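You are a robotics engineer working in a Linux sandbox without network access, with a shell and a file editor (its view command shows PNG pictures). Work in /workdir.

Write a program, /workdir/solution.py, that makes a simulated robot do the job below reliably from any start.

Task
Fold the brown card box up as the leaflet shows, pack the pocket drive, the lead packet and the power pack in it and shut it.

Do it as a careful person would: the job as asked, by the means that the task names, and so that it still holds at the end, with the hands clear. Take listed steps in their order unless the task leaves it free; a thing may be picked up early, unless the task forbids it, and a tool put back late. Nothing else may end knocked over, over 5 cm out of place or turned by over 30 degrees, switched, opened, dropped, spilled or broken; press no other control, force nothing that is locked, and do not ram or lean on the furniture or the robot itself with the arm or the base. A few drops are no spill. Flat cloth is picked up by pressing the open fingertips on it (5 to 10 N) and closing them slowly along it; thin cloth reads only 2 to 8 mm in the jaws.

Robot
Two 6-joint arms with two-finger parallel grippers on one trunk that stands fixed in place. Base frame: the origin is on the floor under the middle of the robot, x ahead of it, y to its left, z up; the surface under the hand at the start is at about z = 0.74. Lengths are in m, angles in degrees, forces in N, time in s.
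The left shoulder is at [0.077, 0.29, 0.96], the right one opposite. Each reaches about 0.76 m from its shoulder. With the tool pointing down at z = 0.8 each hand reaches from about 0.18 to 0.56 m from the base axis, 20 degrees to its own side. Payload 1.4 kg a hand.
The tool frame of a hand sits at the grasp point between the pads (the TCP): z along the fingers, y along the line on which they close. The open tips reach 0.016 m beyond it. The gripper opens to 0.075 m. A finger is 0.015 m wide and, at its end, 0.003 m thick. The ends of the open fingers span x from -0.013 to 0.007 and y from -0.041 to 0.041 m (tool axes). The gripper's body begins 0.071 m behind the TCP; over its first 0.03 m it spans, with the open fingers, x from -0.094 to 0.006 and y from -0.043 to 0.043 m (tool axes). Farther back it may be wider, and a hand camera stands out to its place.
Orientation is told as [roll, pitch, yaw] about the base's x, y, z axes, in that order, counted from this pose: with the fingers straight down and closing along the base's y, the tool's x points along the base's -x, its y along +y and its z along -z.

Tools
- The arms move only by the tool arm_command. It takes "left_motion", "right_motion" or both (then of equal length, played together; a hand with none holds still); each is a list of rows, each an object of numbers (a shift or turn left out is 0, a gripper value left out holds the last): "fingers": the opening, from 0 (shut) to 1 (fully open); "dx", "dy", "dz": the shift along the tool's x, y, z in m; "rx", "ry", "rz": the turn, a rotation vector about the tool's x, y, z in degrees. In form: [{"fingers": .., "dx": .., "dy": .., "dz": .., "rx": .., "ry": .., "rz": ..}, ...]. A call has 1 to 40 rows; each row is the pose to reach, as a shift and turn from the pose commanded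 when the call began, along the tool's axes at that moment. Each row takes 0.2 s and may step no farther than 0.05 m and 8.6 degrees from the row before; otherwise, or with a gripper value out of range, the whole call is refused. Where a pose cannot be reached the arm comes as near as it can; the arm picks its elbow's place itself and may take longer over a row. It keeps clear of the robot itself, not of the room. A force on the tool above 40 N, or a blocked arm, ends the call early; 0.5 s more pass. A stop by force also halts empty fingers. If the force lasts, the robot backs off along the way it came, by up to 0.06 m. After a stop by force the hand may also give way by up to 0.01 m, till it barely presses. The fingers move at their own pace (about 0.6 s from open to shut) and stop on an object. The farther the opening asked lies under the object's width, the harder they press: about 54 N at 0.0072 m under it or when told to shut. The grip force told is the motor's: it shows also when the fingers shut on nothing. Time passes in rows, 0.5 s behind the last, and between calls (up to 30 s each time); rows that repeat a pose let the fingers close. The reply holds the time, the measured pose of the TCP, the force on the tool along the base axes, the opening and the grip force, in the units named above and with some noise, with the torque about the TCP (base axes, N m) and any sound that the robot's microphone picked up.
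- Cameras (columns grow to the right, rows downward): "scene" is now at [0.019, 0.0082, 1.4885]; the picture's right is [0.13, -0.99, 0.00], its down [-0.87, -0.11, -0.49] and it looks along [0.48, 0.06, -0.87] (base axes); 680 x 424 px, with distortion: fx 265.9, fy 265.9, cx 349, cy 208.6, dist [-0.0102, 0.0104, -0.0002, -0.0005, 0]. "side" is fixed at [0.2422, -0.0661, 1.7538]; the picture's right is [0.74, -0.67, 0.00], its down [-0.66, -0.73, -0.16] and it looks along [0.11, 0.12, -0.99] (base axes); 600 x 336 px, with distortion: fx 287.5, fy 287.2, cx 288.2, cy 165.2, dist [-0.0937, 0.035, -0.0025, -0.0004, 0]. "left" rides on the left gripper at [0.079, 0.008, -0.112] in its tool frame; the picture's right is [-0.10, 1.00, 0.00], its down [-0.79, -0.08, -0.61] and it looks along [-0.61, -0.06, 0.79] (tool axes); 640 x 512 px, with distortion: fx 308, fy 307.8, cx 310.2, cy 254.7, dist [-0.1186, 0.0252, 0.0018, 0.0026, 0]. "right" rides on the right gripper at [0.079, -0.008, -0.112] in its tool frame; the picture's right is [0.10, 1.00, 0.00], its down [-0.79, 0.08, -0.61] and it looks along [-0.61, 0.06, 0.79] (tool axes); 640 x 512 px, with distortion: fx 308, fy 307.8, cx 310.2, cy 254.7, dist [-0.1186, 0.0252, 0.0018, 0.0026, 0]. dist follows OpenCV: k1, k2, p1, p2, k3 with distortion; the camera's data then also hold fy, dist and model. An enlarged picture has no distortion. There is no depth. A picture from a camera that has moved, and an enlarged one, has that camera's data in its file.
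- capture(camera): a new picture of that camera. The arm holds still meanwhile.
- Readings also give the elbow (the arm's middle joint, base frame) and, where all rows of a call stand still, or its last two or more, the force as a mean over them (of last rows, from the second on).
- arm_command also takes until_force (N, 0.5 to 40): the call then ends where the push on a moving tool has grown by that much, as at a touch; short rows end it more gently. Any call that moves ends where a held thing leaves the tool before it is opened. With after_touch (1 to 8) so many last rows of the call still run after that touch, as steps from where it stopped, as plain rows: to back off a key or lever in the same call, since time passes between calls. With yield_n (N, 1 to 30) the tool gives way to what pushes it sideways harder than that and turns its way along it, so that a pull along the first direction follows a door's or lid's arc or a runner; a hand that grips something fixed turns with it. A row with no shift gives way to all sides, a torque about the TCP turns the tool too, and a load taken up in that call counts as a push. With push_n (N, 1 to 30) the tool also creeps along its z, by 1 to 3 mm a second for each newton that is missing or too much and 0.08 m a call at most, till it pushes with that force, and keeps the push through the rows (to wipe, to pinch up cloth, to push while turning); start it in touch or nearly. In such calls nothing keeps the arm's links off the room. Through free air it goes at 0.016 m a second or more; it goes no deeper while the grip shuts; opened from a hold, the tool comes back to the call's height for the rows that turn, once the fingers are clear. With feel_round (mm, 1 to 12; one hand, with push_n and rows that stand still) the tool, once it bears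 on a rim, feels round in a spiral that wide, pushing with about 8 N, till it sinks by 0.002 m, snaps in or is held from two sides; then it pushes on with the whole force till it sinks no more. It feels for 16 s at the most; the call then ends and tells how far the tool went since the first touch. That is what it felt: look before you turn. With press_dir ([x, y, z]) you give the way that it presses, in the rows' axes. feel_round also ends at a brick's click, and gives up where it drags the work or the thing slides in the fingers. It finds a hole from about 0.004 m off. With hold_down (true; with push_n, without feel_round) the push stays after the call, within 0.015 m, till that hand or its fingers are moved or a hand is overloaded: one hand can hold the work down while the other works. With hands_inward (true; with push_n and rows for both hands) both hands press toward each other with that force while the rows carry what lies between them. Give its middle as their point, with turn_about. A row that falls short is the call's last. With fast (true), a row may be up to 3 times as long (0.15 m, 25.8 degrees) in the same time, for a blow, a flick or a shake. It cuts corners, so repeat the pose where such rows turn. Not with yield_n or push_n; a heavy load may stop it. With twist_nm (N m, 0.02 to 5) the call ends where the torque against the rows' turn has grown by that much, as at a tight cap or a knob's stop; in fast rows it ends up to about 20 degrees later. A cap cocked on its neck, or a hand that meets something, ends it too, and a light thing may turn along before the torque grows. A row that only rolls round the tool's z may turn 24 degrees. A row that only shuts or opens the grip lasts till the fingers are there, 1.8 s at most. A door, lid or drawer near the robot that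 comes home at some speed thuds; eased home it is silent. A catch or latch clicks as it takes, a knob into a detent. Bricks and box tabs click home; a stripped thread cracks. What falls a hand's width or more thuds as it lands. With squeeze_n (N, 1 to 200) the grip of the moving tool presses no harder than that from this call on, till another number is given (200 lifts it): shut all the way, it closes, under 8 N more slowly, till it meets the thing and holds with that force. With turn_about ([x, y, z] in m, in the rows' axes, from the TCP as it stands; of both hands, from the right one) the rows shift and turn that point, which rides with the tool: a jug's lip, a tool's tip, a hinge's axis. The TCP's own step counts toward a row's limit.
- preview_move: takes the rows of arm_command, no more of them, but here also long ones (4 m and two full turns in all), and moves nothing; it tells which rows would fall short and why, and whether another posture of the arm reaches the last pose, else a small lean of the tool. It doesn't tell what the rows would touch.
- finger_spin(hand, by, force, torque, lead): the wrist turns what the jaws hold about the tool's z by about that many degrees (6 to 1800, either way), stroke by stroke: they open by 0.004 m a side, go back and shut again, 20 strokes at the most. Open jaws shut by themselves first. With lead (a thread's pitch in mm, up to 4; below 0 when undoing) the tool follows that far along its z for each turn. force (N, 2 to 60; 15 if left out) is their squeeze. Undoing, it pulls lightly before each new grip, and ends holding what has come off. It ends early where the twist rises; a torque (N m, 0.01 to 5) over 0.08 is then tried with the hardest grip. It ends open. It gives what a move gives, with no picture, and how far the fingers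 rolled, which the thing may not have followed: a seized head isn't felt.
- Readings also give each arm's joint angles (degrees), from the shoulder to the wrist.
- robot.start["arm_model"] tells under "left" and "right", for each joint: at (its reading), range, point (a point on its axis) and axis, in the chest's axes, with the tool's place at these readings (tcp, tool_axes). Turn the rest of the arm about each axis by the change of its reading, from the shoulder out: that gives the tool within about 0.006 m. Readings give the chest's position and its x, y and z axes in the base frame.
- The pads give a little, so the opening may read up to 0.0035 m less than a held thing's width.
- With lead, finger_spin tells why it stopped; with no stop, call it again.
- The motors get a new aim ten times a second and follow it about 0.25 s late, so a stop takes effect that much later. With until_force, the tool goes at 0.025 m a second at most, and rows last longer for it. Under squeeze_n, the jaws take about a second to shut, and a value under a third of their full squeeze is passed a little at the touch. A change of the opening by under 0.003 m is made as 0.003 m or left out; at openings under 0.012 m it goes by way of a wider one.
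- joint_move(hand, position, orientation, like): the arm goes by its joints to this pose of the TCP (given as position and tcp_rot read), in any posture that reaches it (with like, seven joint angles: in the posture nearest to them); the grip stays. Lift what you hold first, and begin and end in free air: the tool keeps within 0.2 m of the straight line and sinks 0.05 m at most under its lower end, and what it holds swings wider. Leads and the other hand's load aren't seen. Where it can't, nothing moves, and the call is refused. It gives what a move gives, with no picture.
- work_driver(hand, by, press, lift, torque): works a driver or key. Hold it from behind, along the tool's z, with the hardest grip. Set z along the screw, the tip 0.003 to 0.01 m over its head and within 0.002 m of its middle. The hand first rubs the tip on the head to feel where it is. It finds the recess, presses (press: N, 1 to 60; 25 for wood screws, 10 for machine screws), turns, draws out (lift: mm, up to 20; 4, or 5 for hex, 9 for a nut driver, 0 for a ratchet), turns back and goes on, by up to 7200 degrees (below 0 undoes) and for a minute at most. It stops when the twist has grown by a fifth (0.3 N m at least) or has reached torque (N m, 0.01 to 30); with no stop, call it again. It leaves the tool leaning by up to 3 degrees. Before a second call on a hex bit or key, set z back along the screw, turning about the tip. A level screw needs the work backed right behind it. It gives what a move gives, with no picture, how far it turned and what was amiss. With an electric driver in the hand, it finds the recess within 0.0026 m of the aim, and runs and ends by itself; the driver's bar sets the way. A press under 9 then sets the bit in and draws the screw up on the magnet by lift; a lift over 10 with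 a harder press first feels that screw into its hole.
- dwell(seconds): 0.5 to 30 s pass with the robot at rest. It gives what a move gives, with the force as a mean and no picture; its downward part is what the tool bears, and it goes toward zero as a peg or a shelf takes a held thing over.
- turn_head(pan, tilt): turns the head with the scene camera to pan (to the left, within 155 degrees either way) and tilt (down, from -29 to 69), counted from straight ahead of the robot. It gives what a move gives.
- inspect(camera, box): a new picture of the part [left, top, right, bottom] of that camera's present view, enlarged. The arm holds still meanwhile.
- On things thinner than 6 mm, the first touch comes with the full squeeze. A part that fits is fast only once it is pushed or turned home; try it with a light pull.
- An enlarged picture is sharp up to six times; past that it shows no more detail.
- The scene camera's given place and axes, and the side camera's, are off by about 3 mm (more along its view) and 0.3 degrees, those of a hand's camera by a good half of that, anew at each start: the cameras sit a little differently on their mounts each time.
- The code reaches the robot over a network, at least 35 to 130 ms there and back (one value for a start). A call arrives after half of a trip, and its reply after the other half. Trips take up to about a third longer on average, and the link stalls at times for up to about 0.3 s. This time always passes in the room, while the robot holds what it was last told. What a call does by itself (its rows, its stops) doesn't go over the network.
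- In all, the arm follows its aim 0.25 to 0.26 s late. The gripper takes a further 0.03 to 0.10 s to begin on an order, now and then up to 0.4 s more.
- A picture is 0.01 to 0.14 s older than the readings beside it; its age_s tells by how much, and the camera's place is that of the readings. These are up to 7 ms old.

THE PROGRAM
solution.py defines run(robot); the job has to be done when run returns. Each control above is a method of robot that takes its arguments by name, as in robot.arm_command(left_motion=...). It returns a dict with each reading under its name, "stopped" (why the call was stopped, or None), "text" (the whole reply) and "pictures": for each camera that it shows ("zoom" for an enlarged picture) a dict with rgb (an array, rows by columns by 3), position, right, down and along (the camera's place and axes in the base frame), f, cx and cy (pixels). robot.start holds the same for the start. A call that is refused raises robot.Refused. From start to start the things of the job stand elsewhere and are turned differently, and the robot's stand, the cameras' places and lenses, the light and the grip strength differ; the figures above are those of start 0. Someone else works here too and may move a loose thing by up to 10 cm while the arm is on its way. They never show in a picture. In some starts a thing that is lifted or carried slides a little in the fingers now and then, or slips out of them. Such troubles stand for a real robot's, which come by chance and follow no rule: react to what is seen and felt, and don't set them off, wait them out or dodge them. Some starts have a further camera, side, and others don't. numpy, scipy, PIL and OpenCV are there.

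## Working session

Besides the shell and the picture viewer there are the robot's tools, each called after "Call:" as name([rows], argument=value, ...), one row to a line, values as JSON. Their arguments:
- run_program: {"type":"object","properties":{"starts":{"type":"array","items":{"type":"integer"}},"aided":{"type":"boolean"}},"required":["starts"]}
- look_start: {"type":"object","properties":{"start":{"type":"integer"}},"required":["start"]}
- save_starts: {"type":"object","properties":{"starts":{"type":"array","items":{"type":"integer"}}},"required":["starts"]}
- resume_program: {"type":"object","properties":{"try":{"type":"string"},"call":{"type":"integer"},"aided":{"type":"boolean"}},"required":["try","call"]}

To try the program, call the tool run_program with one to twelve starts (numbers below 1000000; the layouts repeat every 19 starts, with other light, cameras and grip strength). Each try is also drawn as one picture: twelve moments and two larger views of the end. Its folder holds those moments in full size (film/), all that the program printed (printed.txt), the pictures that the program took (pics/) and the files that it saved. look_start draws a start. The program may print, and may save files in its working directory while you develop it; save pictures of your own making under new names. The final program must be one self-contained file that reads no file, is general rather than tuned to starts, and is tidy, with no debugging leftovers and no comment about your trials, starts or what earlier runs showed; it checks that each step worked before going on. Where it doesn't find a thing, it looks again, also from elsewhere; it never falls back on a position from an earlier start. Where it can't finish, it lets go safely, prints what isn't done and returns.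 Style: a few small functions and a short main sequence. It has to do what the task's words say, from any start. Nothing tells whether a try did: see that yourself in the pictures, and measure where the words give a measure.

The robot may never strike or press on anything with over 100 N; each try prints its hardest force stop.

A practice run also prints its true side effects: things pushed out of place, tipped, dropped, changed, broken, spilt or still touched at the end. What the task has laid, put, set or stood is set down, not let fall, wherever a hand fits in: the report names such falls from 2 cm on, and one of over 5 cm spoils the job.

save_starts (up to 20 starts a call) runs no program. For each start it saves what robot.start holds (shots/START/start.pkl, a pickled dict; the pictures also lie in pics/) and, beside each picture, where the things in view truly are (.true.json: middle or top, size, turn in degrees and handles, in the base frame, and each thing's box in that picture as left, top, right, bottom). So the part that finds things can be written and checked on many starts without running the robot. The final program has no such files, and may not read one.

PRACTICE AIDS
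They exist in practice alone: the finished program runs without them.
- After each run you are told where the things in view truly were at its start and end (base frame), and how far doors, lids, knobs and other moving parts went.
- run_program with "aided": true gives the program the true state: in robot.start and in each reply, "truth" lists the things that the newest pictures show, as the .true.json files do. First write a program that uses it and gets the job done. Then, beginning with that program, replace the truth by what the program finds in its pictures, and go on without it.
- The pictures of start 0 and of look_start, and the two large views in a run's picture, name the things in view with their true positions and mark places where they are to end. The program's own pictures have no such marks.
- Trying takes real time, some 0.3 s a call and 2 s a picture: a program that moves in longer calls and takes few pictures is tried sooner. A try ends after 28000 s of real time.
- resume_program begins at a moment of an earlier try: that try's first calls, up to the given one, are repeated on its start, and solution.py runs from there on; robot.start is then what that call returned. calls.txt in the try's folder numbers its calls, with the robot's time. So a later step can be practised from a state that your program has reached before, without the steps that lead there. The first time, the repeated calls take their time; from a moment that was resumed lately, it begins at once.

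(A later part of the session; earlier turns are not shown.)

```bash
cd /workdir && cat dev/src/40_vision.py
```

```text
# ---------------------------------------------------------------- seeing

def project(lens, camera, points):
    local = (points - camera[:3, 3]) @ camera[:3, :3]
    return local[..., :2] / np.maximum(local[..., 2:], 0.01) * lens['f'] + (lens['cx'], lens['cy'])


class View:
    """A picture as brightness, redness and yellowness beyond the mat's; blank behind the arms."""

    def __init__(self, picture, camera, balls):
        self.lens, self.camera = picture, camera
        logs = np.log(cv2.GaussianBlur(picture['rgb'].astype(np.float32), (0, 0), 0.9) + 6)
        self.colour = logs @ np.float32([[1 / 3, 1, 0], [1 / 3, -1, 1], [1 / 3, 0, -1]])
        green = (self.colour[..., 2] - self.colour[..., 1] > 0.17) & (self.colour[..., 1] < 0) & (self.colour[..., 0] > 4)
        self.colour -= np.median(self.colour[green], 0) if green.mean() > 0.02 else np.float32((4.8, -0.18, 0.06))
        depths = (balls[:, :3] - camera[:3, 3]) @ camera[:3, 2]
        for ball, depth in zip(balls, depths):
            if depth > 2.5 * ball[3] + 0.02:
                centre = self.pixels(ball[:3]).astype(int).tolist()
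                cv2.circle(self.colour, centre, int((ball[3] + 0.003) / depth * picture['f']), [np.nan] * 3, -1)

    def pixels(self, points):
        return project(self.lens, self.camera, points)

    def sample(self, pixels):
        return cv2.remap(self.colour, pixels.astype(np.float32), None, cv2.INTER_LINEAR, borderValue=[np.nan] * 3)


def take_view(rig, camera, points):
    """A picture of the part of a camera's field that holds these points."""
    frame = rig.head if camera == 'scene' else rig.arms[camera].camera(rig.joints(camera))
    lens = rig.lenses[camera]
    pixels, size = project(lens, frame, points), np.array(lens['rgb'].shape[1::-1])
    half = size * min((np.ptp(pixels, axis=0) / size).max() * 0.55, 0.5)
    middle = np.clip((pixels.min(0) + pixels.max(0)) / 2, half, size - half)
    reply = rig.robot.inspect(camera=camera, box=np.r_[middle - half, middle + half].astype(int).tolist())
    balls = np.concatenate([rig.arms[hand].balls(rig.tool(hand), rig.opening[hand])[1] for hand in HANDS])
    return View(reply['pictures']['zoom'], frame, balls)


def outline_samples(step=0.005):
    """Points along each panel's outline, with the panel's number and the outward direction."""
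    samples = []
    for number, (*_, outline) in enumerate(PANELS.values()):
        sense = np.sign(cv2.contourArea(outline.astype(np.float32), True))
        for a, b in zip(outline, np.roll(outline, -1, 0)):
            count = int(np.linalg.norm(b - a) / step)
            outward = unit(((b - a)[1], (a - b)[0], 0)) * sense
            samples += [(number, (*(a + (b - a) * (k + 0.5) / count), CARD / 2), outward) for k in range(count)]
    return [np.array(column) for column in zip(*samples)]


OWNER, OUTLINE, OUTWARD = outline_samples()


def outline_points(frames, local=OUTLINE):
    frames = np.array(list(frames.values()))[OWNER]
    return np.einsum('nij,nj->ni', frames[:, :3, :3], local) + frames[:, :3, 3]


def visible_edges(view, frames, blockers):
    """Which outline samples show as edges, where on the card they lie, their pixels and normals."""
    axes = np.array(list(frames.values()))[OWNER, :3, :3]
    points, outward = outline_points(frames), np.einsum('nij,nj->ni', axes, OUTWARD)
    sight = view.camera[:3, 3] - points
    face = np.sign((sight * axes[:, :, 2]).sum(1)) * ((sight * outward).sum(1) < 0)
    local = OUTLINE + np.outer(face, Z * CARD / 2)
    blocks = [panel_block(name, frame) for name, frame in frames.items()] + list(blockers)
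    into, halves = inv(np.array([block[0] for block in blocks])), np.array([block[1] for block in blocks])[:, None]
    covered = (np.abs(carry(into, points + outward * 0.0035)) < halves).all(-1)
    start = carry(into, points + unit(sight) * 0.005)
    ray = carry(into, view.camera[:3, 3])[:, None] - start + 1e-12
    a, b = (halves - start) / ray, (-halves - start) / ray
    covered |= np.maximum(np.minimum(a, b).max(-1), 0) < np.minimum(np.maximum(a, b).min(-1), 1)
    covered[OWNER, np.arange(len(OWNER))] = False
    points = outline_points(frames, local)
    pixels = view.pixels(points)
    along = view.pixels(points + np.cross(axes[:, :, 2], outward) * 0.001) - pixels
    normals = unit(along[:, ::-1] * (1, -1) + 1e-9)
    normals *= np.sign((normals * (view.pixels(points + outward * 0.001) - pixels)).sum(1))[:, None]
    return ~covered.any(0), local, pixels, normals


def like_card(colour):
    return ramp(np.abs(colour[..., 1] - 0.38), 0.17, 0.11) * ramp(colour[..., 2], 0.04, 0.12)


def edge_strength(view, pixels, normals, reach):
    """For each whole offset along the normals, how much the picture looks like an edge of card."""
    offsets = np.arange(-reach - 3, reach + 4)
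    colours = view.sample(pixels[:, None] + normals[:, None] * offsets[:, None])
    step = np.linalg.norm((colours[:, 2:-4] - colours[:, 4:-2]) * (0.6, 2, 1), axis=-1)
    return like_card(colours[:, :-6]) * step / (step + 0.12)


def fit_edges(views, scene, spread, reaches, blockers=()):
    """Fit the values that `scene` turns into panel frames; also give the share of edges found."""
    values = np.zeros(len(spread))
    for reach in reaches:
        frames, matches, expected = scene(values), [], 0
        for view in views:
            shown, local, pixels, normals = visible_edges(view, frames, blockers)
            strength = edge_strength(view, pixels, normals, reach)
            shown &= np.isfinite(strength[:, reach])
            strength = np.nan_to_num(strength)
            best = (strength * (1 - 0.3 * np.linspace(-1, 1, 2 * reach + 1) ** 2))[:, 1:-1].argmax(1) + 1
            before, peak, after = np.take_along_axis(strength, best[:, None] + [-1, 0, 1], 1).T
            offset = best - reach + np.clip((before - after) / (2 * (before + after - 2 * peak) - 1e-6), -1, 1)
            found = shown & (peak > 0.35)
            matches.append((view, found, local, (pixels + normals * offset[:, None])[found], normals[found]))
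            expected += shown.sum()

        def residual(values):
            frames = scene(values)
            return np.concatenate([((view.pixels(outline_points(frames, local)[found]) - goal) * normals).sum(1)
                                   for view, found, local, goal, normals in matches])

        misfit, scale = residual(values), reach / 3
        slope = np.array([residual(values + step) - misfit for step in np.diag(spread) * 1e-3]).T * 1e3
        change = np.zeros(len(spread))
        for _ in range(5):
            weight = 0.1 / (scale ** 2 + (misfit + slope @ change) ** 2)
            change = -np.linalg.solve(slope.T @ (slope * weight[:, None]) + np.eye(len(spread)),
                                      slope.T @ (weight * misfit) + values / spread)
        values = values + change * spread
    return values, (np.abs(misfit + slope @ change) < 2).sum() / max(expected, 1)


def edge_score(views, frames, blockers, reach=2):
    """How well the pictures bear out the edges of these panel frames."""
    score = 0
    for view in views:
        shown, _, pixels, normals = visible_edges(view, frames, blockers)
        score += np.nansum(edge_strength(view, pixels, normals, reach).max(1)[shown] - 0.4)
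    return score


def locate(view, parts, near, reach, turns, step):
    """The level pose around `near` at which each part's silhouette stands out most in its likeness."""
    size = int((max(np.linalg.norm(corners, axis=-1).max() for _, corners in parts) * 1.2 + 0.03) / step)
    count, eye, results = int(reach / step), view.camera[:3, 3], []
    axis = np.arange(-size - count, size + count + 1) * step
    ground = np.stack(np.meshgrid(axis + near[0, 3], axis + near[1, 3], [TABLE]), -1)[:, :, 0]
    colours = view.sample(view.pixels(ground))
    pictures = [np.nan_to_num(likeness(colours)).astype(np.float32) for likeness, _ in parts]
    for angle in turns:
        fit = 1
        for picture, (_, corners) in zip(pictures, parts):
            points = carry(near @ pose(turn(Z, angle)), corners)
            shadows = eye + (points - eye) * (TABLE - eye[2]) / (points[..., 2:] - eye[2])
            mask = np.zeros((2 * size + 1,) * 2, np.float32)
            for shadow in np.round(((shadows - near[:3, 3])[..., :2] / step + size) * 8).astype(np.int32):
                cv2.fillConvexPoly(mask, cv2.convexHull(shadow), 1.0, shift=3)
            ring = cv2.dilate(mask, np.ones((2 * round(0.006 / step) + 1,) * 2)) - mask
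            fit = fit * np.maximum(cv2.matchTemplate(picture, mask / mask.sum() - ring / ring.sum(), cv2.TM_CCORR), 0)
        _, score, _, (column, row) = cv2.minMaxLoc(fit)
        results.append((score, (column - count) * step, (row - count) * step, angle))
    score, x, y, angle = max(results)
    return shifted(near @ pose(turn(Z, angle)), (x, y, 0)), score


def ramp(value, none, full):
    return np.clip((value - none) / (full - none), 0, 1)


def like_mat(colour):
    return ramp(np.hypot(colour[..., 1], colour[..., 2]), 0.14, 0.08)


def like_orange(colour):
    return ramp(colour[..., 1], 0.45, 0.6) * ramp(colour[..., 2], 0.2, 0.35)


def like_blue(colour):
    return ramp(colour[..., 1], -0.15, -0.4) * ramp(colour[..., 2], -0.2, -0.45)


def like_plain(colour):
    return ramp(np.hypot(colour[..., 1] - 0.15, colour[..., 2] + 0.08), 0.2, 0.1)


def like_white(colour):
    return like_plain(colour) * ramp(colour[..., 0], -0.7, 0.4)


def like_black(colour):
    return np.maximum(like_plain(colour) * 0.4, ramp(colour[..., 0], -0.2, -1.4)) * (1 - like_orange(colour))


def slab(low, high, width, bottom, top):
    return np.array([list(itertools.product((low, high), (-width / 2, width / 2), (bottom, top)))]) / 1000


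# Each thing's size, the score from which it counts as seen, and the parts that it is known by.
THINGS = {
    'pocket drive': ((0.098, 0.054, 0.017), 0.05, [(like_orange, slab(-48, 48, 53, 2, 16)),
                                                   (like_plain, slab(-40, 40, 42, 17, 17))]),
    'lead packet': ((0.1, 0.042, 0.022), 0.05, [(like_white, slab(-28, 50, 42, 0, 22)),
                                                (like_blue, slab(-50, -28, 42, 22, 22))]),
    'power pack': ((0.06, 0.042, 0.026), 0.05, [(like_black, slab(-30, 30, 42, 0, 26)),
                                                (like_white, slab(-21, 21, 24, 26, 26))])}


def square(frame, half, height=0.0):
    return frame[:3, 3] + np.array(list(itertools.product((-half, half), (-half, half), (0, height))))


def spot_thing(view, name, near, reach, swing):
    """A thing's pose on its base and its score, searched around a pose."""
    for reach, turns, step in ((reach, range(-swing, swing + 1, 8), 0.003), (0.012, range(-8, 9, 2), 0.001)):
        near, score = locate(view, THINGS[name][2], near, reach, turns, step)
    return near, score


def find_blank(rig):
    """Find the flat blank and, by it, how the head's camera truly sits."""
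    ahead = flat_pose(0.42, 0, 0)
    view = take_view(rig, 'scene', square(ahead, 0.33))
    rough = locate(view, [(like_card, card_corners(flat_box(np.eye(4))))], ahead, 0.2, range(-42, 43, 3), 0.003)[0]
    view = take_view(rig, 'scene', card_corners(flat_box(rough)).reshape(-1, 3))
    values, share = fit_edges([view], lambda values: panel_frames(flat_box(rough @ twist(values))),
                              [0.02, 0.02, 0.006, 0.006, 0.006, 0.1], (16, 10, 6, 4, 3), [rig.fixtures['plate']])
    if share < 0.6:
        raise Setback('the flat box is not in view')
    seen = rough @ twist(values)
    rig.box = flat_box(flat_pose(seen[0, 3], seen[1, 3], yaw_of(seen)))
    rig.head = rig.place @ inv(seen) @ rig.head
    return share


def fence_mat(rig, near, far, right, left):
    """Note the free part of the mat, and keep the hands off what stands round it."""
    rig.mat = near, far, right, left
    rig.fixtures.update(leaflet=between((far, -1, 0), (2, 1, 1.2)),
                        poster=between((far - 0.05, left + 0.02, 0), (2, 1, 1.2)),
                        leads=between((0, left + 0.04, 0), (2, 1, TABLE + 0.01)),
                        hub=between((0, left + 0.14, 0), (2, 1, TABLE + 0.1)))


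def find_mat(rig):
    """Measure the mat between its side edges and up to the leaflet behind the blank."""
    corners = card_corners(rig.box).reshape(-1, 3)
    xs, ys = (rig.place[i, 3] + np.arange(low, 0.42, 0.002) for i, low in enumerate((-0.1, -0.42)))
    ground = np.stack(np.meshgrid(xs, ys, [TABLE], indexing='ij'), -1)[:, :, 0]
    view = take_view(rig, 'scene', ground[::20, ::20].reshape(-1, 3))
    green = like_mat(view.sample(view.pixels(ground))) > 0.5
    across = ys[green[xs < corners[:, 0].max()].mean(0) > 0.15]
    middle = np.median(across[[0, -1]]) if len(across) else np.nan
    if not 0.45 < np.ptp(across if len(across) else 0) < 0.57:
        raise Setback('the mat is not in view')
    bare = green[:, np.abs(ys - middle) < 0.18].mean(1) < 0.15
    far = xs[(bare & (xs > corners[:, 0].max() - 0.01)).argmax()]
    fence_mat(rig, corners[:, 0].min(), max(far, corners[:, 0].max()), across[0], across[-1])
    TRACE('mat', np.array(rig.mat) * 1e3)


def sighting(rig, hand, search):
    """The joints and the true pose of a hand's camera, measured on the flat blank."""
    view = take_view(rig, hand, card_corners(rig.box).reshape(-1, 3))

    def scene(values):
        return panel_frames(flat_box(view.camera @ twist(values) @ inv(view.camera) @ rig.place))

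    starts = [np.radians((0, 0, 0, a, b, 0)) for a, b in itertools.product(np.arange(-search, search + 1), repeat=2)]
    first = max(starts, key=lambda values: edge_score([view], scene(values), (), 5))
    values, share = fit_edges([view], lambda values: scene(values + first), [0.012] * 3 + [0.05] * 3,
                              (24, 16, 12, 8, 6, 4, 3, 3), [rig.fixtures['plate']])
    return (rig.joints(hand), view.camera @ inv(twist(values + first))), share


def survey_poses(rig, hand, count=7):
    """Widely different tool poses from which a hand's camera sees the blank."""
    arm = rig.arms[hand]
    tools = pose(orientations(45)[0], carry(rig.place, (0.03, 0.03 * SIGN[hand], 0)), carry(arm.mount, (0, -0.09, 0.3)))
    slack, balls = arm.balls(tools, MAX_OPENING)
    tools = tools[(slack > 10) & ((tools @ arm.mount)[:, 2, 2] < -0.4)
                  & (crowding(balls, obstacles(rig, rig.box), others=standing(rig, OTHER[hand])) <= 0)]
    joints = arm.inverse(tools)[0] * (2, 2, 2, 1, 1, 0.6)
    picks = [np.linalg.norm(joints - joints.mean(0), axis=1).argmin()]
    while len(picks) < count:
        picks.append(np.linalg.norm(joints[:, None] - joints[picks], axis=-1).min(1).argmax())
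    return tools[picks[:1] + sorted(picks[1:], key=lambda k: SIGN[hand] * joints[k, 5])]


def calibrate(rig, hand):
    """Learn where a hand truly is for its readings, by looking at the blank from several poses."""
    arm, samples = rig.arms[hand], []
    for tool in survey_poses(rig, hand):
        travel(rig, hand, tool)
        rig.play()
        sample, share = sighting(rig, hand, 3 if samples else 8)
        if share > 0.6:
            samples.append(sample)
            misfits = arm.calibrate(samples)
    travel(rig, hand, rest_pose(hand))
    while len(samples) >= 4 and misfits.max() > 0.002:
        TRACE('misfits', misfits * 1e3)
        del samples[misfits.argmax()]
        misfits = arm.calibrate(samples)
    if len(samples) < 4:
        raise Setback(f'the {hand} hand does not see the box')
    TRACE('misfits', misfits * 1e3)


def look_at_box(rig, box):
    corners = card_corners(box).reshape(-1, 3)
    points = np.concatenate([corners + 0.03 * sense for sense in (1, -1)] + [square(box['floor'], 0.1, 0.07)])
    return [take_view(rig, camera, points) for camera in ('scene',) + HANDS]


def match_box(rig, box, outcomes):
    """The state near this one, with one of the outcomes, that fits new pictures best, and the share of edges found."""
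    views, blockers = look_at_box(rig, box), [rig.fixtures['plate'], *rig.things.values()]

    def changed(values):
        return {'floor': box['floor'] @ flat_pose(*values[:3], 0),
                **{name: box[name] + change for name, change in zip(CREASES, values[3:])}}

    for bend, slack, reaches in ((0.5, 5, (16, 10, 6)), (6, 2, (8, 5, 4, 3))):
        box = max(({**box, **outcome} for outcome in outcomes),
                  key=lambda guess: edge_score(views, panel_frames(guess), blockers, slack))
        values, share = fit_edges(views, lambda values: panel_frames(changed(values)),
                                  [0.01, 0.01, 3] + [bend] * len(CREASES), reaches, blockers)
        box = changed(values)
    return share, box


def observe(rig, outcomes=({},)):
    """Measure where the box is and how far its creases are bent, given what may have changed."""
    share, box = match_box(rig, rig.box, outcomes)
    if share < 0.6:
        TRACE('poor', share)
        wide = take_view(rig, 'scene', square(rig.place @ pose(place=0.07 * X), 0.3))
        shapes = [card_corners({**state, 'floor': np.eye(4)}) for state in (box, rig.box)]
        place, _ = max((locate(wide, [(like_card, shape)], rig.place, 0.14, range(-45, 46, 3), 0.003) for shape in shapes),
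                       key=lambda found: found[1])
        share, box = max((share, box), match_box(rig, {**rig.box, 'floor': place}, outcomes), key=lambda found: found[0])
    if share < 0.4:
        raise Setback('the box is not in view')
    rig.set_box(box)
    TRACE('observe', rig, share)


def note_thing(rig, name, frame):
    half = np.array(THINGS[name][0]) / 2
    rig.things[name] = flat_pose(*frame[:2, 3], yaw_of(frame), TABLE + half[2]), half


def footing(rig, name):
    frame, half = rig.things[name]
    return shifted(frame, -Z * half[2])


def find_things(rig, *names):
    """Search the mat for things, with the hands' cameras too if the head's doesn't show them."""
    middle = flat_pose(np.mean(rig.mat[:2]), np.mean(rig.mat[2:]), 0)
    for camera in ('scene',) + HANDS:
        view, missing = take_view(rig, camera, square(middle, 0.34)), []
        for name in names:
            frame, score = spot_thing(view, name, middle, 0.36, 180)
            TRACE('thing', rig, name, camera, score, frame)
            if score < THINGS[name][1]:
                missing.append(name)
            else:
                note_thing(rig, name, frame)
        names = missing
        if not names:
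            return
    raise Setback(f'the {names[0]} is not in view')
```

```bash
cd /workdir && cat dev/src/50_skills.py
```

```text
# ---------------------------------------------------------------- handling the card

ABOVE = 0.07
FLEX = 0.0002  # m per N that the fingertips give way unseen by the joints
FRONT = 'front wall', 'wall top', 'inner wall'
PINCH = np.array([0, 0, 0.005])
SKEWS = -20, -10, 0, 10, 20


def TRACE(*a):
    pass


def rest_pose(hand):
    return pose(turn(Z, -SIGN[hand] * 62) @ turn(Y, -33) @ DOWN, (0.3, SIGN[hand] * 0.28, 1.03))


def park(rig, *hands):
    for hand in hands:
        travel(rig, hand, rest_pose(hand))
    rig.play()


def back_off(rig):
    """Let go of everything and take both hands up and away."""
    rig.queue = {hand: [] for hand in HANDS}
    for hand in HANDS:
        tool = rig.tool(hand)
        if np.linalg.norm(mismatch(tool, rest_pose(hand))[:3]) > 0.03:
            rig.add(hand, tool, 0.008)
            rig.stay(hand, 4, min(max(rig.reading[f'{hand}_width'] + 0.01, rig.opening[hand]), MAX_OPENING))
            rig.add(hand, raised(tool @ pose(place=-0.04 * Z), 0.02), 0.015)
    park(rig, *HANDS)


def finger_point(opening, side):
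    """The end of one finger's pad, in the tool frame."""
    return TIP + np.multiply.outer(side * opening / 2, Y)


def set_on(tools, height, opening=0.0):
    """The poses moved up or down until the fingers' lowest point is at that height."""
    finger = hand_balls(opening)[:FINGER_BALLS]
    lowest = (carry(tools, finger[:, :3])[..., 2] - finger[:, 3]).min(-1)
    return pose(place=np.multiply.outer(height - lowest, Z)) @ tools


def raised(tools, height=ABOVE):
    return shifted(tools, Z * height)


def bending(box, crease, angle, step=15):
    """States from a crease's present angle on to the given one."""
    return [{**box, crease: a} for a in np.linspace(box[crease], angle, int(abs(angle - box[crease]) / step) + 2)]


def through(box, creases, *stages):
    """States from the present one through stages, each with an angle for every crease named."""
    now = [box[crease] for crease in creases]
    return [box] + [{**box, **dict(zip(creases, np.maximum(now, stage)))} for stage in stages]


def frames_of(panel, states):
    return np.array([panel_frames(state)[panel] for state in states])


def follow(rig, hand, path, forces, points=TIP, openings=None, stride=3):
    """Follow a path against about these forces, learning from the lag how hard to push."""
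    arm, extra, last = rig.arms[hand], 0 * Z, len(path) - 1
    points = np.broadcast_to(points, (len(path), 3))
    for k in list(range(len(path))) + [last]:
        force, point = forces[k] + extra, points[k]
        rig.add(hand, shifted(path[k], force * FLEX), 0.008, None if openings is None else openings[k], force, point)
        if (last - k) % stride == 0:
            rig.play()
            lag = carry(path[k], point) - carry(rig.tool(hand), point) + force * FLEX
            levers = arm.levers(rig.joints(hand), point)
            give = levers.T @ (levers / STIFFNESS[:, None]) + np.eye(3) * 0.0005
            extra = extra + 0.9 * np.linalg.solve(give, lag)
            extra *= min(1, (1.5 + 0.4 * np.linalg.norm(forces[k])) / np.linalg.norm(extra))
            TRACE('push', k, lag @ rig.place[:3, :3] * 1e3, force @ rig.place[:3, :3], rig.reading[f'{hand}_width'] * 1e3)
            if np.linalg.norm(lag) > 0.02:
                raise Setback(f'something blocks the {hand} hand')


def plan_hold(rig, hand, panel, spots, others, states):
    """A pose in which the shut fingers press a panel down at one of the spots, clear of `others`."""
    grid, up = orientations(45)
    frame = panel_frames(states[-1])[panel]
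    middles = carry(frame, [(*spot, CARD / 2) for spot in spots])
    tools = np.concatenate([set_on(pose(grid, middle, TIP), middle[2] + CARD / 2) for middle in middles])
    touch = FRONT + ('left front ear', 'right front ear') if panel == 'wall top' else (panel,)
    taste = np.concatenate([0.5 * degrees_between(up, Z) + 8 * rank for rank in range(len(spots))])
    states = states[:1] + states[3:]
    paths = np.stack([raised(tools)] + [tools] * (len(states) - 1), 1)
    best, cost = next(ranked(rig, hand, paths, taste, 0, states, touch, others), (0, np.inf))
    return tools[best], cost


def holding(hand, panel='floor', x=0.0):
    """The panel and the spots on it where the other hand may hold the box down for this one."""
    return panel, [(x, -SIGN[hand] * y) for y in (0, 0.025, 0.05)]


def choose_with_hold(rig, hand, paths, taste, opening, states, touch, held, others=None):
    """The best path for one hand together with a pose in which the other holds the box down."""
    best, hold, least, tried = None, None, np.inf, []
    for index, cost in ranked(rig, hand, paths, taste, opening, states, touch, others):
        if not held:
            best, least = index, cost
            break
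        if cost + 10 > least or len(tried) > 7:
            break
        if all((paths[index, 1, :3, :3] * rotation).sum() < 2.9 for rotation in tried):
            tried.append(paths[index, 1, :3, :3])
            tool, extra = plan_hold(rig, OTHER[hand], *held, swept(rig, hand, paths[index], opening), states)
            if cost + extra < least:
                best, hold, least = index, tool, cost + extra
    if best is None:
        raise Setback(f'the hands have no clear way to the {touch[0]}')
    rig.effort = max(rig.effort, least)
    TRACE('plan', rig, hand, touch[0], least, paths[best], hold)
    return best, hold


def line_up(rig, hand, start, opening, hold, force=22):
    """Bring one hand to the start of its path while the other presses the box down."""
    travel(rig, OTHER[hand], raised(hold), 0)
    travel(rig, hand, start, opening)
    if force:
        press(rig, OTHER[hand], hold, force)


def press(rig, hand, hold, force=22):
    rig.add(hand, raised(hold, 0.008), 0.02)
    rig.add(hand, [raised(hold, 0.001), hold], 0.004, force=[0 * Z, -force * Z])
    rig.stay(OTHER[hand], len(rig.queue[hand]) - len(rig.queue[OTHER[hand]]) - 5)


def lift_off(rig, hand, hold):
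    rig.align()
    rig.add(hand, hold, 0.01)
    rig.add(hand, raised(hold), 0.025)


def plan_pry(rig, hand, ear, spots, normal, angle):
    """The path on which one pad leans on a flat ear's edge and lifts it by friction."""
    opening, outward = 0.04, rig.place[:3, :3] @ unit((*normal, 0))
    along = np.cross(outward, Z)
    states = [{**rig.box, ear: a} for a in [0] * 3 + list(np.linspace(0, angle, 7))]
    frames = frames_of(ear, states)
    paths, taste, points = [], [], []
    for (rank, spot), side, lean, tilt in itertools.product(enumerate(spots), (1, -1), (15, 8), range(-45, 46, 5)):
        rotation = turn(along, -lean) @ turn(outward, tilt) @ np.array([side * np.cross(outward, -Z), side * outward, -Z]).T
        corner = 0.005 * np.sign(-rotation[2, 0]) * min(abs(tilt) / 10, 1)
        point = finger_point(opening, side) + X * corner
        edge = carry(frames, (*spot, 0.0))
        edge[:3] += np.outer((0.007, 0.007, 0.005), outward) + np.outer((ABOVE, 0.007, 0), Z)
        paths.append(np.concatenate([pose(rotation, edge, point), [pose(rotation, edge[-1] + outward * 0.025, point)]]))
        taste.append(0.6 * abs(tilt) + 2 * (15 - lean) + 5 * rank)
        points.append(point)
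    paths = np.array(paths)
    paths = np.concatenate([paths, raised(paths[:, -1:], 0.04)], 1)
    best, hold = choose_with_hold(rig, hand, paths, np.array(taste), opening, states + [rig.box] * 2, (ear,), holding(hand))
    return paths[best], hold, points[best], frames[:, :3, :3] @ unit((*normal, 0)), frames[:, :3, 2]


def pry(rig, hand, ear, spots, normal, angle, push=7.0, lift=1.5):
    path, hold, point, outward, upward = plan_pry(rig, hand, ear, spots, normal, angle)
    line_up(rig, hand, path[0], 0.04, hold)
    rig.add(hand, path[1], 0.02)
    rig.play()
    rig.add(hand, path[[2, 3, 3]], 0.008, point=point,
            force=[-3 * Z, -3 * outward[3] - 4 * Z, -push * outward[3] - 4 * Z])
    rig.stay(hand, 2)
    share = np.minimum(np.linspace(0, 2.5, 7)[1:], 1)[:, None]
    rig.add(hand, path[4:10], 0.006, point=point, force=-push * outward[4:] + lift * share * upward[4:])
    rig.stay(hand, 2)
    rig.add(hand, path[10:], 0.02)
    lift_off(rig, OTHER[hand], hold)
    park(rig, hand, OTHER[hand])


def overlap(panel, frame, tools):
    """How far each ball of the shut fingers reaches through a panel from below, and how far from its crease."""
    _, point, axis, outline = PANELS[panel]
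    finger, rim = hand_balls(0)[:FINGER_BALLS], ConvexHull(outline).equations
    local, radii = carry(inv(frame) @ tools, finger[:, :3]), finger[:, 3]
    beyond = np.maximum((local[..., :2] @ rim[:, :2].T + rim[:, 2]).max(-1), 0)
    depths = np.where(beyond < radii, local[..., 2] + np.sqrt(np.abs(radii ** 2 - beyond ** 2)), -0.01)
    return depths, np.abs((local - point) @ np.cross(axis, Z))


def deepest(panel, frame, poses, count):
    """For each candidate, the greatest share from 0 to 1 at which its pose stays clear under a panel."""
    shares = np.zeros(count)
    for step in 0.5 ** np.arange(1, 6):
        shares += step * (overlap(panel, frame, poses(shares + step))[0].max(-1) < 0.0005)
    return shares


def under_edge(panel, frame, rotations, edge, outward, depth=0.011):
    """Poses with the fingertips hooked under a panel's edge, how steeply they stand to it, and their lever."""
    def hooked(shares):
        slopes = np.radians(128 * (1 - shares))
        reach = np.outer(np.cos(slopes), outward) + np.outer(np.sin(slopes), Z)
        tools = pose(rotations, carry(frame, np.r_[edge, 0] - depth * reach), TIP)
        tools[:, 2, 3] = np.maximum(tools[:, 2, 3], set_on(tools, TABLE + 0.0015)[:, 2, 3])
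        return tools

    shares = deepest(panel, frame, hooked, len(rotations))
    tools = hooked(shares)
    depths, levers = overlap(panel, frame, tools)
    lever = np.where(depths > depths.max(-1, keepdims=True) - 0.002, levers, 1).min(-1)
    return tools, np.where(carry(inv(frame) @ tools, TIP)[:, 2] < 0, 128 * (1 - shares), 180), lever


def under_raised(panel, frame, floor, rotations, edge, outward):
    """Poses with the fingertips on the table under a raised panel, and how far under it they get (0 to 1)."""
    def planted(shares):
        return set_on(pose(rotations, carry(floor, np.r_[edge, 0] - np.outer(shares, 0.02 * outward)), TIP), TABLE + 0.0015)

    shares = deepest(panel, frame, planted, len(rotations))
    return planted(shares), shares


def plan_fold(rig, hand, panel, edges, states, held, touch, sprung):
    """The path on which the shut fingers get under a panel at one of the edges and push it through the states."""
    grid, up = orientations()
    frames, paths, taste, pushes = frames_of(panel, states), [], [], []
    for edge, outward in edges:
        outward = unit((*outward, 0))
        near = (up @ frames[0, :3, :3] @ outward > -0.4) & (rig.arms[hand].inverse(
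            pose(grid, carry(frames[0], (*edge, 0)), TIP))[1] > 0)
        steps, slopes, levers = map(np.array, zip(*(under_edge(panel, frame, grid[near], edge, outward) for frame in frames)))
        cost = 0.3 * degrees_between(up[near], Z) + 0.006 * (slopes ** 2).mean(0) + 2 / np.maximum(levers.min(0), 0.01)
        if sprung:
            steps[0], shares = under_raised(panel, frames[0], rig.place, grid[near], edge, outward)
            cost += np.where(shares > 0.4, 60 * (1 - shares), np.inf)
        outside = shifted(steps[0], (0.018 + 0.012 * sprung) * unit(frames[0, :3, :3] @ (outward - Z * (not sprung)) * (1, 1, 0)))
        away = shifted(steps[-1], -0.018 * frames[-1, :3, 2])
        paths.append(np.stack([raised(outside), outside, *steps, away, raised(away)], 1))
        taste.append(np.where((slopes[0] > 105) | (slopes[1:].max(0) > 95), np.inf, cost))
        pushes.append(frames[:, :3, 2] - np.clip(slopes.T / 40 - 1, 0, 1)[..., None] * (frames[:, :3, :3] @ outward))
    paths, states = np.concatenate(paths), states[:1] * 2 + states + states[-1:] * 2
    best, hold = choose_with_hold(rig, hand, paths, np.concatenate(taste) - 45, 0, states, (panel, *touch), held)
    return paths[best], hold, np.concatenate(pushes)[best]


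def fold(rig, hand, panel, edges, states, force, dwell=4, held=None, touch=(), sprung=False):
    """Push a panel through the states, at last with that force, and let the crease set."""
    path, hold, pushes = plan_fold(rig, hand, panel, edges, states, held or holding(hand), touch, sprung)
    line_up(rig, hand, path[0], 0, hold, 0 if sprung else 22)
    rig.add(hand, path[1], 0.02)
    rig.add(hand, path[2], 0.008)
    if sprung:
        rig.add(hand, raised(path[2], -0.003), 0.003, force=-8 * Z)
        rig.align()
        high, flat = frames_of(held[0], states[:2])
        rig.add(OTHER[hand], pose(hold[:3, :3], carry(high @ inv(flat) @ hold, TIP) + 0.006 * Z, TIP), 0.02)
        rig.add(OTHER[hand], raised(hold, 0.008), 0.007)
        press(rig, OTHER[hand], hold)
        rig.align()
    follow(rig, hand, path[3:-2], pushes[1:] * force * np.linspace(0.4, 1, len(pushes) - 1)[:, None])
    rig.wait(dwell)
    rig.add(hand, path[-2], 0.008)
    rig.add(hand, path[-1], 0.02)
    lift_off(rig, OTHER[hand], hold)
    park(rig, hand, OTHER[hand])


def plan_pinch(rig, hand, panel, spots, states, held=None, swing=0, skews=(0,), touch=(), others=None):
    """The path on which the fingers pinch a panel and take it through the states.

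    Where the panel swings round the line of the pinch, the hand follows only a part of that turn."""
    frames, paths, taste = frames_of(panel, states), [], []
    for (rank, spot), flip, skew, slip in itertools.product(enumerate(spots), (90, -90), skews,
                                                            (0.4, 0.6, 0.8) if swing else (0,)):
        turns = np.add.outer(np.arange(0.0, 360, 10), np.linspace(0, -slip * swing, len(states)))
        rotations = (frames[:, :3, :3] @ turn(PANELS[panel][2], skew)
                     @ turn(Z, turns.ravel()).reshape(*turns.shape, 3, 3) @ turn(X, flip))
        tools = pose(rotations, carry(frames, (*spot, CARD / 2)), PINCH)[rotations[..., 2, 2].max(1) < -0.4]
        backed = tools[:, [0, -1]] @ pose(place=-0.05 * Z)
        paths.append(np.concatenate([backed[:, :1], tools, backed[:, 1:]], 1))
        taste.append(0.5 * degrees_between(-tools[..., :3, 2], Z).mean(1) + abs(skew) + 20 * slip + 5 * rank)
    paths = np.concatenate(paths)
    states = states[:1] + states + states[-1:]
    best, hold = choose_with_hold(rig, hand, paths, np.concatenate(taste), 0.025, states, (panel, *touch), held, others)
    return paths[best], hold


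def take_hold(rig, hand, path, squeeze):
    rig.add(hand, path[1], 0.015)
    rig.align()
    rig.stay(hand, 4, 0)
    rig.play(squeeze_n=squeeze)


def let_go(rig, hand, tool):
    rig.add(hand, tool, 0.008)
    rig.stay(hand, 3, 0.025)
    rig.add(hand, tool @ pose(place=-0.05 * Z), 0.02)


def directions(path, point=PINCH):
    return unit(np.gradient(carry(path, point), axis=0))


def ear_spot(ear):
    return np.sign(PANELS[ear][3][0]) * (0.1036, 0.123)


def raise_side(rig, side, angle):
    """Pinch a side's upright back ear and swing the side up by it."""
    hand = side.split()[0]
    ear = f'{hand} back ear'
    states = bending({**rig.box, ear: 90}, side, angle, 12)
    swing = SIGN[hand] * (rig.box[side] - angle)
    path, hold = plan_pinch(rig, hand, ear, [ear_spot(ear)], states, holding(hand), swing, SKEWS)
    line_up(rig, hand, path[0], 0.025, hold)
    take_hold(rig, hand, path, 10)
    forces = directions(path[1:-1]) * np.linspace(4, 3 + angle / 15, len(states))[:, None]
    follow(rig, hand, path[2:-1], forces[1:], PINCH)
    rig.wait(4)
    rig.add(hand, path[-2:-4:-1], 0.008)
    let_go(rig, hand, path[max(len(path) - 5, 1)])
    lift_off(rig, OTHER[hand], hold)
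    park(rig, hand, OTHER[hand])


def way_to(start, goal):
    """Level poses from one to another, close enough together to be checked."""
    change = inv(start) @ goal
    count = int(max(abs(yaw_of(change)) / 15, np.linalg.norm(change[:3, 3]) / 0.03)) + 2
    return [start @ flat_pose(*change[:2, 3] * s, yaw_of(change) * s, 0) for s in np.linspace(0, 1, count)]


def slide_box(rig, hand, panel, spots, goal):
    """Pinch an upright panel and slide the whole box by it."""
    states = [{**rig.box, 'floor': place} for place in way_to(rig.place, goal)]
    path, _ = plan_pinch(rig, hand, panel, spots, states, skews=SKEWS)
    travel(rig, hand, path[0], 0.025)
    take_hold(rig, hand, path, 30)
    rig.add(hand, path[2:-1], 0.012)
    rig.stay(hand, 2)
    let_go(rig, hand, path[-2])
    rig.set_box(states[-1])
    park(rig, hand)


def tip_floor(rig, hand, panel, spots, held, angle, force, touch=()):
    """Bend a flat wall's crease: one hand presses that wall down, the other swings the floor up."""
    wall = held[0]
    states = [{**state, 'floor': rig.place @ hinge(wall, -state[wall])}
              for state in bending({**rig.box, wall: 0}, wall, angle, 10)]
    swing = SIGN[hand] * angle * wall.endswith('side') + np.sign(PANELS[panel][1][1]) * angle * (wall == 'back wall')
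    path, hold = plan_pinch(rig, hand, panel, spots, states, held, -swing, SKEWS, touch)
    line_up(rig, hand, path[0], 0.025, hold)
    take_hold(rig, hand, path, 18)
    forces = directions(path[1:-1]) * force * np.linspace(0.4, 1, len(states))[:, None]
    follow(rig, hand, path[2:-1], forces[1:], PINCH)
    rig.wait(3)
    half = len(states) // 2 + 1
    rig.add(hand, path[-2:half - 1:-1], 0.012)
    lift_off(rig, OTHER[hand], hold)
    rig.align()
    rig.add(hand, path[half:0:-1], 0.012)
    let_go(rig, hand, path[1])
    park(rig, hand, OTHER[hand])


# Stages of the roll: the three front creases' angles, the push backward and upward, and how far from
# its crease the inner wall is pushed (mm).
ROLL = np.array([(6, 33, 2, 0, 0, 0), (20, 42, 6, 2, 1, 0), (42, 54, 8, 3, 0.5, 0), (58, 62, 9, 3.5, -1.5, 0),
                 (74, 68, 10, 3, -3, 0), (88, 72, 10, 2, -5, 29), (90, 78, 16, 1, -6, 30), (90, 80, 32, 0, -6, 31),
                 (90, 82, 48, 0, -4, 34), (90, 84, 60, 0, -2, 42)])


def plan_roll(rig, hand):
    """The path on which the far finger rolls the inner wall over while the near one backs the front wall."""
    states = [{**rig.box, **dict(zip(FRONT, angles))} for angles in ROLL[:, :3]]
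    rolled = ROLL[:, :3].sum(1)
    walls = carry(inv(rig.place) @ frames_of('front wall', states), (-0.1165, 0, 0))[:, 0]
    walls -= np.interp(rolled, (160, 180), (0.008, 0))
    sides, tilts, leans = np.array(list(itertools.product((1, -1), (25, 15), range(-30, 31, 10)))).T
    steps, openings = [], []
    for frame, angle, wall, lever in zip(frames_of('inner wall', states), rolled, walls, ROLL[:, 5] / 1000):
        rotations = (rig.place[:3, :3] @ turn(X, leans) @ turn(Y, -tilts * np.interp(angle, (90, 170, 190, 234), (0.5, 1, 1, 0)))
                     @ turn(Z, -90 * sides) @ DOWN)
        ahead = rotations[:, :, 1] * sides[:, None]
        tools = (pose(rotations, carry(frame, (-0.1238 - lever, 0, -0.001)), TIP) if lever
                 else under_edge('inner wall', frame, rotations, (-0.1645, 0), -X, 0.015)[0])
        behind = carry(inv(rig.place) @ tools, TIP)[:, 0] - wall
        openings.append(np.maximum(behind / (ahead @ rig.place[:3, 0]) * (angle > 135), 0.013))
        steps.append(shifted(tools, -ahead * openings[-1][:, None] / 2))
    outside = shifted(steps[0], -0.014 * rig.place[:3, 0])
    home = set_on(pose(rotations, carry(rig.place, (-0.07, 0, 0)), TIP), TABLE + 0.006)
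    paths = np.stack([raised(outside, 0.04), outside, *steps[1:], home, raised(home)], 1)
    best, _ = choose_with_hold(rig, hand, paths, 0.5 * np.abs(leans) + 25 - tilts, 0.03, states[:1] + states + states[-1:] * 2,
                               (*FRONT, 'floor', 'left front ear', 'right front ear'), None)
    openings = np.array(openings)[:, best]
    return paths[best], openings, finger_point(openings, sides[best]), states


def plan_upright(rig, hand, which, box, others):
    """The path on which a hand pinches a side's back ear and presses that side upright by it."""
    side, ear = f'{which} side', f'{which} back ear'
    states = bending({**box, ear: 90}, side, 93, 12)
    return plan_pinch(rig, hand, ear, [ear_spot(ear)], states, None, SIGN[which] * (box[side] - 93), SKEWS,
                      others=others)[0]


def press_upright(rig, hand, path, force=18):
    travel(rig, hand, path[0], 0.025)
    take_hold(rig, hand, path, 25)
    rig.add(hand, path[2:-1], 0.008, force=np.outer(np.linspace(3, 7, len(path) - 3), -Z), point=PINCH)
    rig.add(hand, shifted(path[-2], -force * FLEX * Z), 0.005, force=-force * Z, point=PINCH)
    rig.play()


def roll_over(rig, hand):
    holder = OTHER[hand]
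    path, openings, points, states = plan_roll(rig, hand)
    hold = plan_upright(rig, holder, holder, rig.box, swept(rig, hand, path, 0.03))
    forces = ROLL[1:, 3:5] @ rig.place[:3, (0, 2)].T
    press_upright(rig, holder, hold)
    TRACE('push', 'held')
    travel(rig, hand, path[0], openings[0])
    rig.add(hand, path[1], 0.012)
    follow(rig, hand, path[2:-2], forces, points[1:], openings[1:], 1)
    rig.add(hand, path[-2], 0.005, 0.012)
    rig.stay(hand, 6, 0)
    rig.play(squeeze_n=50)
    TRACE('rolled', rig.reading[f'{hand}_width'] * 1e3, rig.clicks)
    rig.stay(hand, 3)
    for force in (5, 10, 15, 20, 25, 25, 10, 0):
        rig.add(hand, shifted(path[-2], -force * FLEX * Z), 0.003, force=-force * Z)
    rig.play(squeeze_n=12)
    TRACE('rolled', rig.reading[f'{hand}_width'] * 1e3, rig.clicks)
    rig.stay(hand, 3, 0.025)
    rig.add(hand, path[-1], 0.015)
    rig.stay(hand, 2, 0)
    top = set_on(path[-2], TABLE + 0.0451)
    press(rig, hand, top, 25)
    rig.stay(hand, 3)
    lift_off(rig, hand, top)
    rig.align()
    let_go(rig, holder, hold[-2])
    park(rig, hand, holder)


# Stages of shutting: the angles of back wall, lid and flap, the push backward and upward, the hand's lean
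# backward, how far from the lid's edge the far finger pushes and the opening (mm).
SHUT = np.array([(0, 0, 0, 0, 0, 25, 18, 70), (65, 7, 0, -1.2, 0.6, 20, 22, 70), (80, 9, 0, -1.5, 0, 15, 28, 70),
                 (90, 12, 0, -2, -0.5, 12, 34, 70), (90, 28, 0, -2, -1, 10, 38, 74), (90, 44, 0, -1.7, -1.7, 8, 40, 74),
                 (90, 58, 0, -1.5, -2, 0, 42, 74), (90, 70, 0, -1.3, -2.2, -14, 42, 74), (90, 70, 90, 2, -2, -15, 42, 52),
                 (90, 70, 110, 1.5, -2, -16, 42, 41), (90, 75, 108, 1, -2.5, -18, 42, 42), (90, 79, 104, 1, -3, -17, 42, 43),
                 (90, 80, 95, 0, -5, -2, 42, 48), (90, 81, 95, 0, -5, 0, 42, 74), (90, 89, 90, 0, -7, 0, 40, 74)])


def plan_shut(rig, hand):
    """The path on which the far finger swings the lid down and the near one tucks the flap in."""
    states = through(rig.box, ('back wall', 'lid', 'flap'), *SHUT[1:, :3])
    sides, across, leans = np.array(list(itertools.product((1, -1), (0, 0.02, 0.04), range(-10, 41, 10)))).T
    steps = []
    for state, (*_, tilt, depth, opening) in zip(states, SHUT):
        rotations = rig.place[:3, :3] @ turn(Y, tilt) @ turn(X, -SIGN[hand] * leans) @ turn(Z, -90 * sides) @ DOWN
        slant = np.radians(max(90 - tilt - state['back wall'] - state['lid'], 0))
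        tips = np.array([0.2537, 0, 0]) - depth / 1000 * np.array([np.cos(slant), 0, np.sin(slant)]) + np.outer(across, SIGN[hand] * Y)
        steps.append(pose(rotations, carry(panel_frames(state)['lid'], tips), finger_point(opening / 1000, sides)))
    outside = shifted(steps[0], 0.015 * rig.place[:3, 0])
    paths = np.stack([raised(outside), outside, *steps[1:], raised(steps[-1])], 1)
    best, hold = choose_with_hold(rig, hand, paths, 0.4 * np.abs(leans) + 500 * across, 0.074, states[:1] + states + states[-1:],
                                  ('lid', 'flap', *FRONT, 'left front ear', 'right front ear'),
                                  ('wall top', [(-0.119, -SIGN[hand] * y) for y in (0.086, 0.075, 0.05)]))
    return paths[best], hold, finger_point(SHUT[:, 7] / 1000, sides[best])


def shut(rig, hand):
    path, hold, points = plan_shut(rig, hand)
    line_up(rig, hand, path[0], 0.07, hold, 25)
    rig.add(hand, path[1], 0.015)
    rig.play(squeeze_n=40)
    TRACE('push', 'held')
    follow(rig, hand, path[2:-1], SHUT[1:, 3:5] @ rig.place[:3, (0, 2)].T, points[1:], SHUT[1:, 7] / 1000, 1)
    rig.add(hand, path[-2], 0.005)
    rig.add(hand, path[-1], 0.012)
    lift_off(rig, OTHER[hand], hold)
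    park(rig, hand, OTHER[hand])


# ---------------------------------------------------------------- handling the things

def plan_carry(rig, name, goals, lift):
    """The hand, the grip's width and the tool poses to take a thing up and set it down at one of the goals."""
    frame, half = rig.things[name]
    paths, taste, widths = [], [], []
    for yaw, pitch in itertools.product(range(0, 360, 90), range(-50, 51, 5)):
        width = 2 * half[0 if yaw % 180 else 1]
        if width < MAX_OPENING - 0.012:
            grasp = set_on(frame @ pose(turn(Z, yaw) @ turn(Y, pitch) @ DOWN, point=(0, 0, 0.008)), TABLE + 0.006)
            for (rank, goal), half_turn in itertools.product(enumerate(goals), (0, 180)):
                drop = goal @ pose(turn(Z, half_turn), Z * half[2]) @ inv(frame) @ grasp
                paths.append([raised(grasp), grasp, raised(grasp, lift), raised(drop, lift), drop, raised(drop)])
                swing = np.degrees(np.linalg.norm(mismatch(drop, grasp)[3:]))
                taste.append(0.8 * abs(pitch) + 0.1 * swing + 3 * rank + 1000 * (width - 2 * half[1]))
                widths.append(width)
    paths, plans = np.array(paths), []
    for hand, width in itertools.product(HANDS, set(widths)):
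        choices = ranked(rig, hand, paths, np.where(np.array(widths) == width, taste, np.inf), width + 0.005,
                         touch=(name, 'left side', 'right side'))
        plans += [(cost, hand, width, paths[best]) for best, cost in itertools.islice(choices, 1)]
    if not plans:
        raise Setback(f'no hand has a clear way to the {name}')
    cost, *plan = min(plans, key=lambda plan: plan[0])
    rig.effort = max(rig.effort, cost)
    TRACE('plan', rig, plan[0], name, cost, plan[2][2:], None)
    return plan


def look_down(rig, hand, name):
    """See a thing from just above it; return the motion that takes it from where it was thought to be."""
    before = footing(rig, name)
    frame, score = spot_thing(take_view(rig, hand, square(before, 0.09, 0.03)), name, before, 0.02, 16)
    TRACE('thing', rig, name, hand, score, frame)
    if score < THINGS[name][1] or np.linalg.norm(frame[:3, 3] - before[:3, 3]) > 0.012:
        raise Setback(f'the {name} has moved')
    note_thing(rig, name, frame)
    return frame @ inv(before)


def holds(rig, hand, width):
    return abs(rig.reading[f'{hand}_width'] - width) < 0.006


def set_down(rig, hand, tool, width):
    rig.add(hand, tool, 0.012)
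    rig.stay(hand, 2)
    rig.play()
    rig.stay(hand, 4, width + 0.006)
    rig.add(hand, raised(tool), 0.02)
    park(rig, hand)


def move_thing(rig, name, goals, lift):
    """Take a thing up and set it down at a goal; if it meets anything on the way, put it back."""
    hand, width, path = plan_carry(rig, name, goals, lift)
    travel(rig, hand, path[0], min(width + 0.025, MAX_OPENING))
    rig.play()
    path[:3] = look_down(rig, hand, name) @ path[:3]
    rig.add(hand, path[:2], 0.015)
    rig.stay(hand, 5, 0)
    rig.play(squeeze_n=12)
    TRACE('grip', name, width * 1e3, rig.reading[f'{hand}_width'] * 1e3)
    for tool in path[2:4]:
        if holds(rig, hand, width):
            rig.add(hand, tool, 0.02)
            rig.play()
    if not holds(rig, hand, width):
        raise Setback(f'the {name} is not in the fingers')
    set_down(rig, hand, path[4], width)
    note_thing(rig, name, path[4] @ inv(path[1]) @ rig.things[name][0])
```

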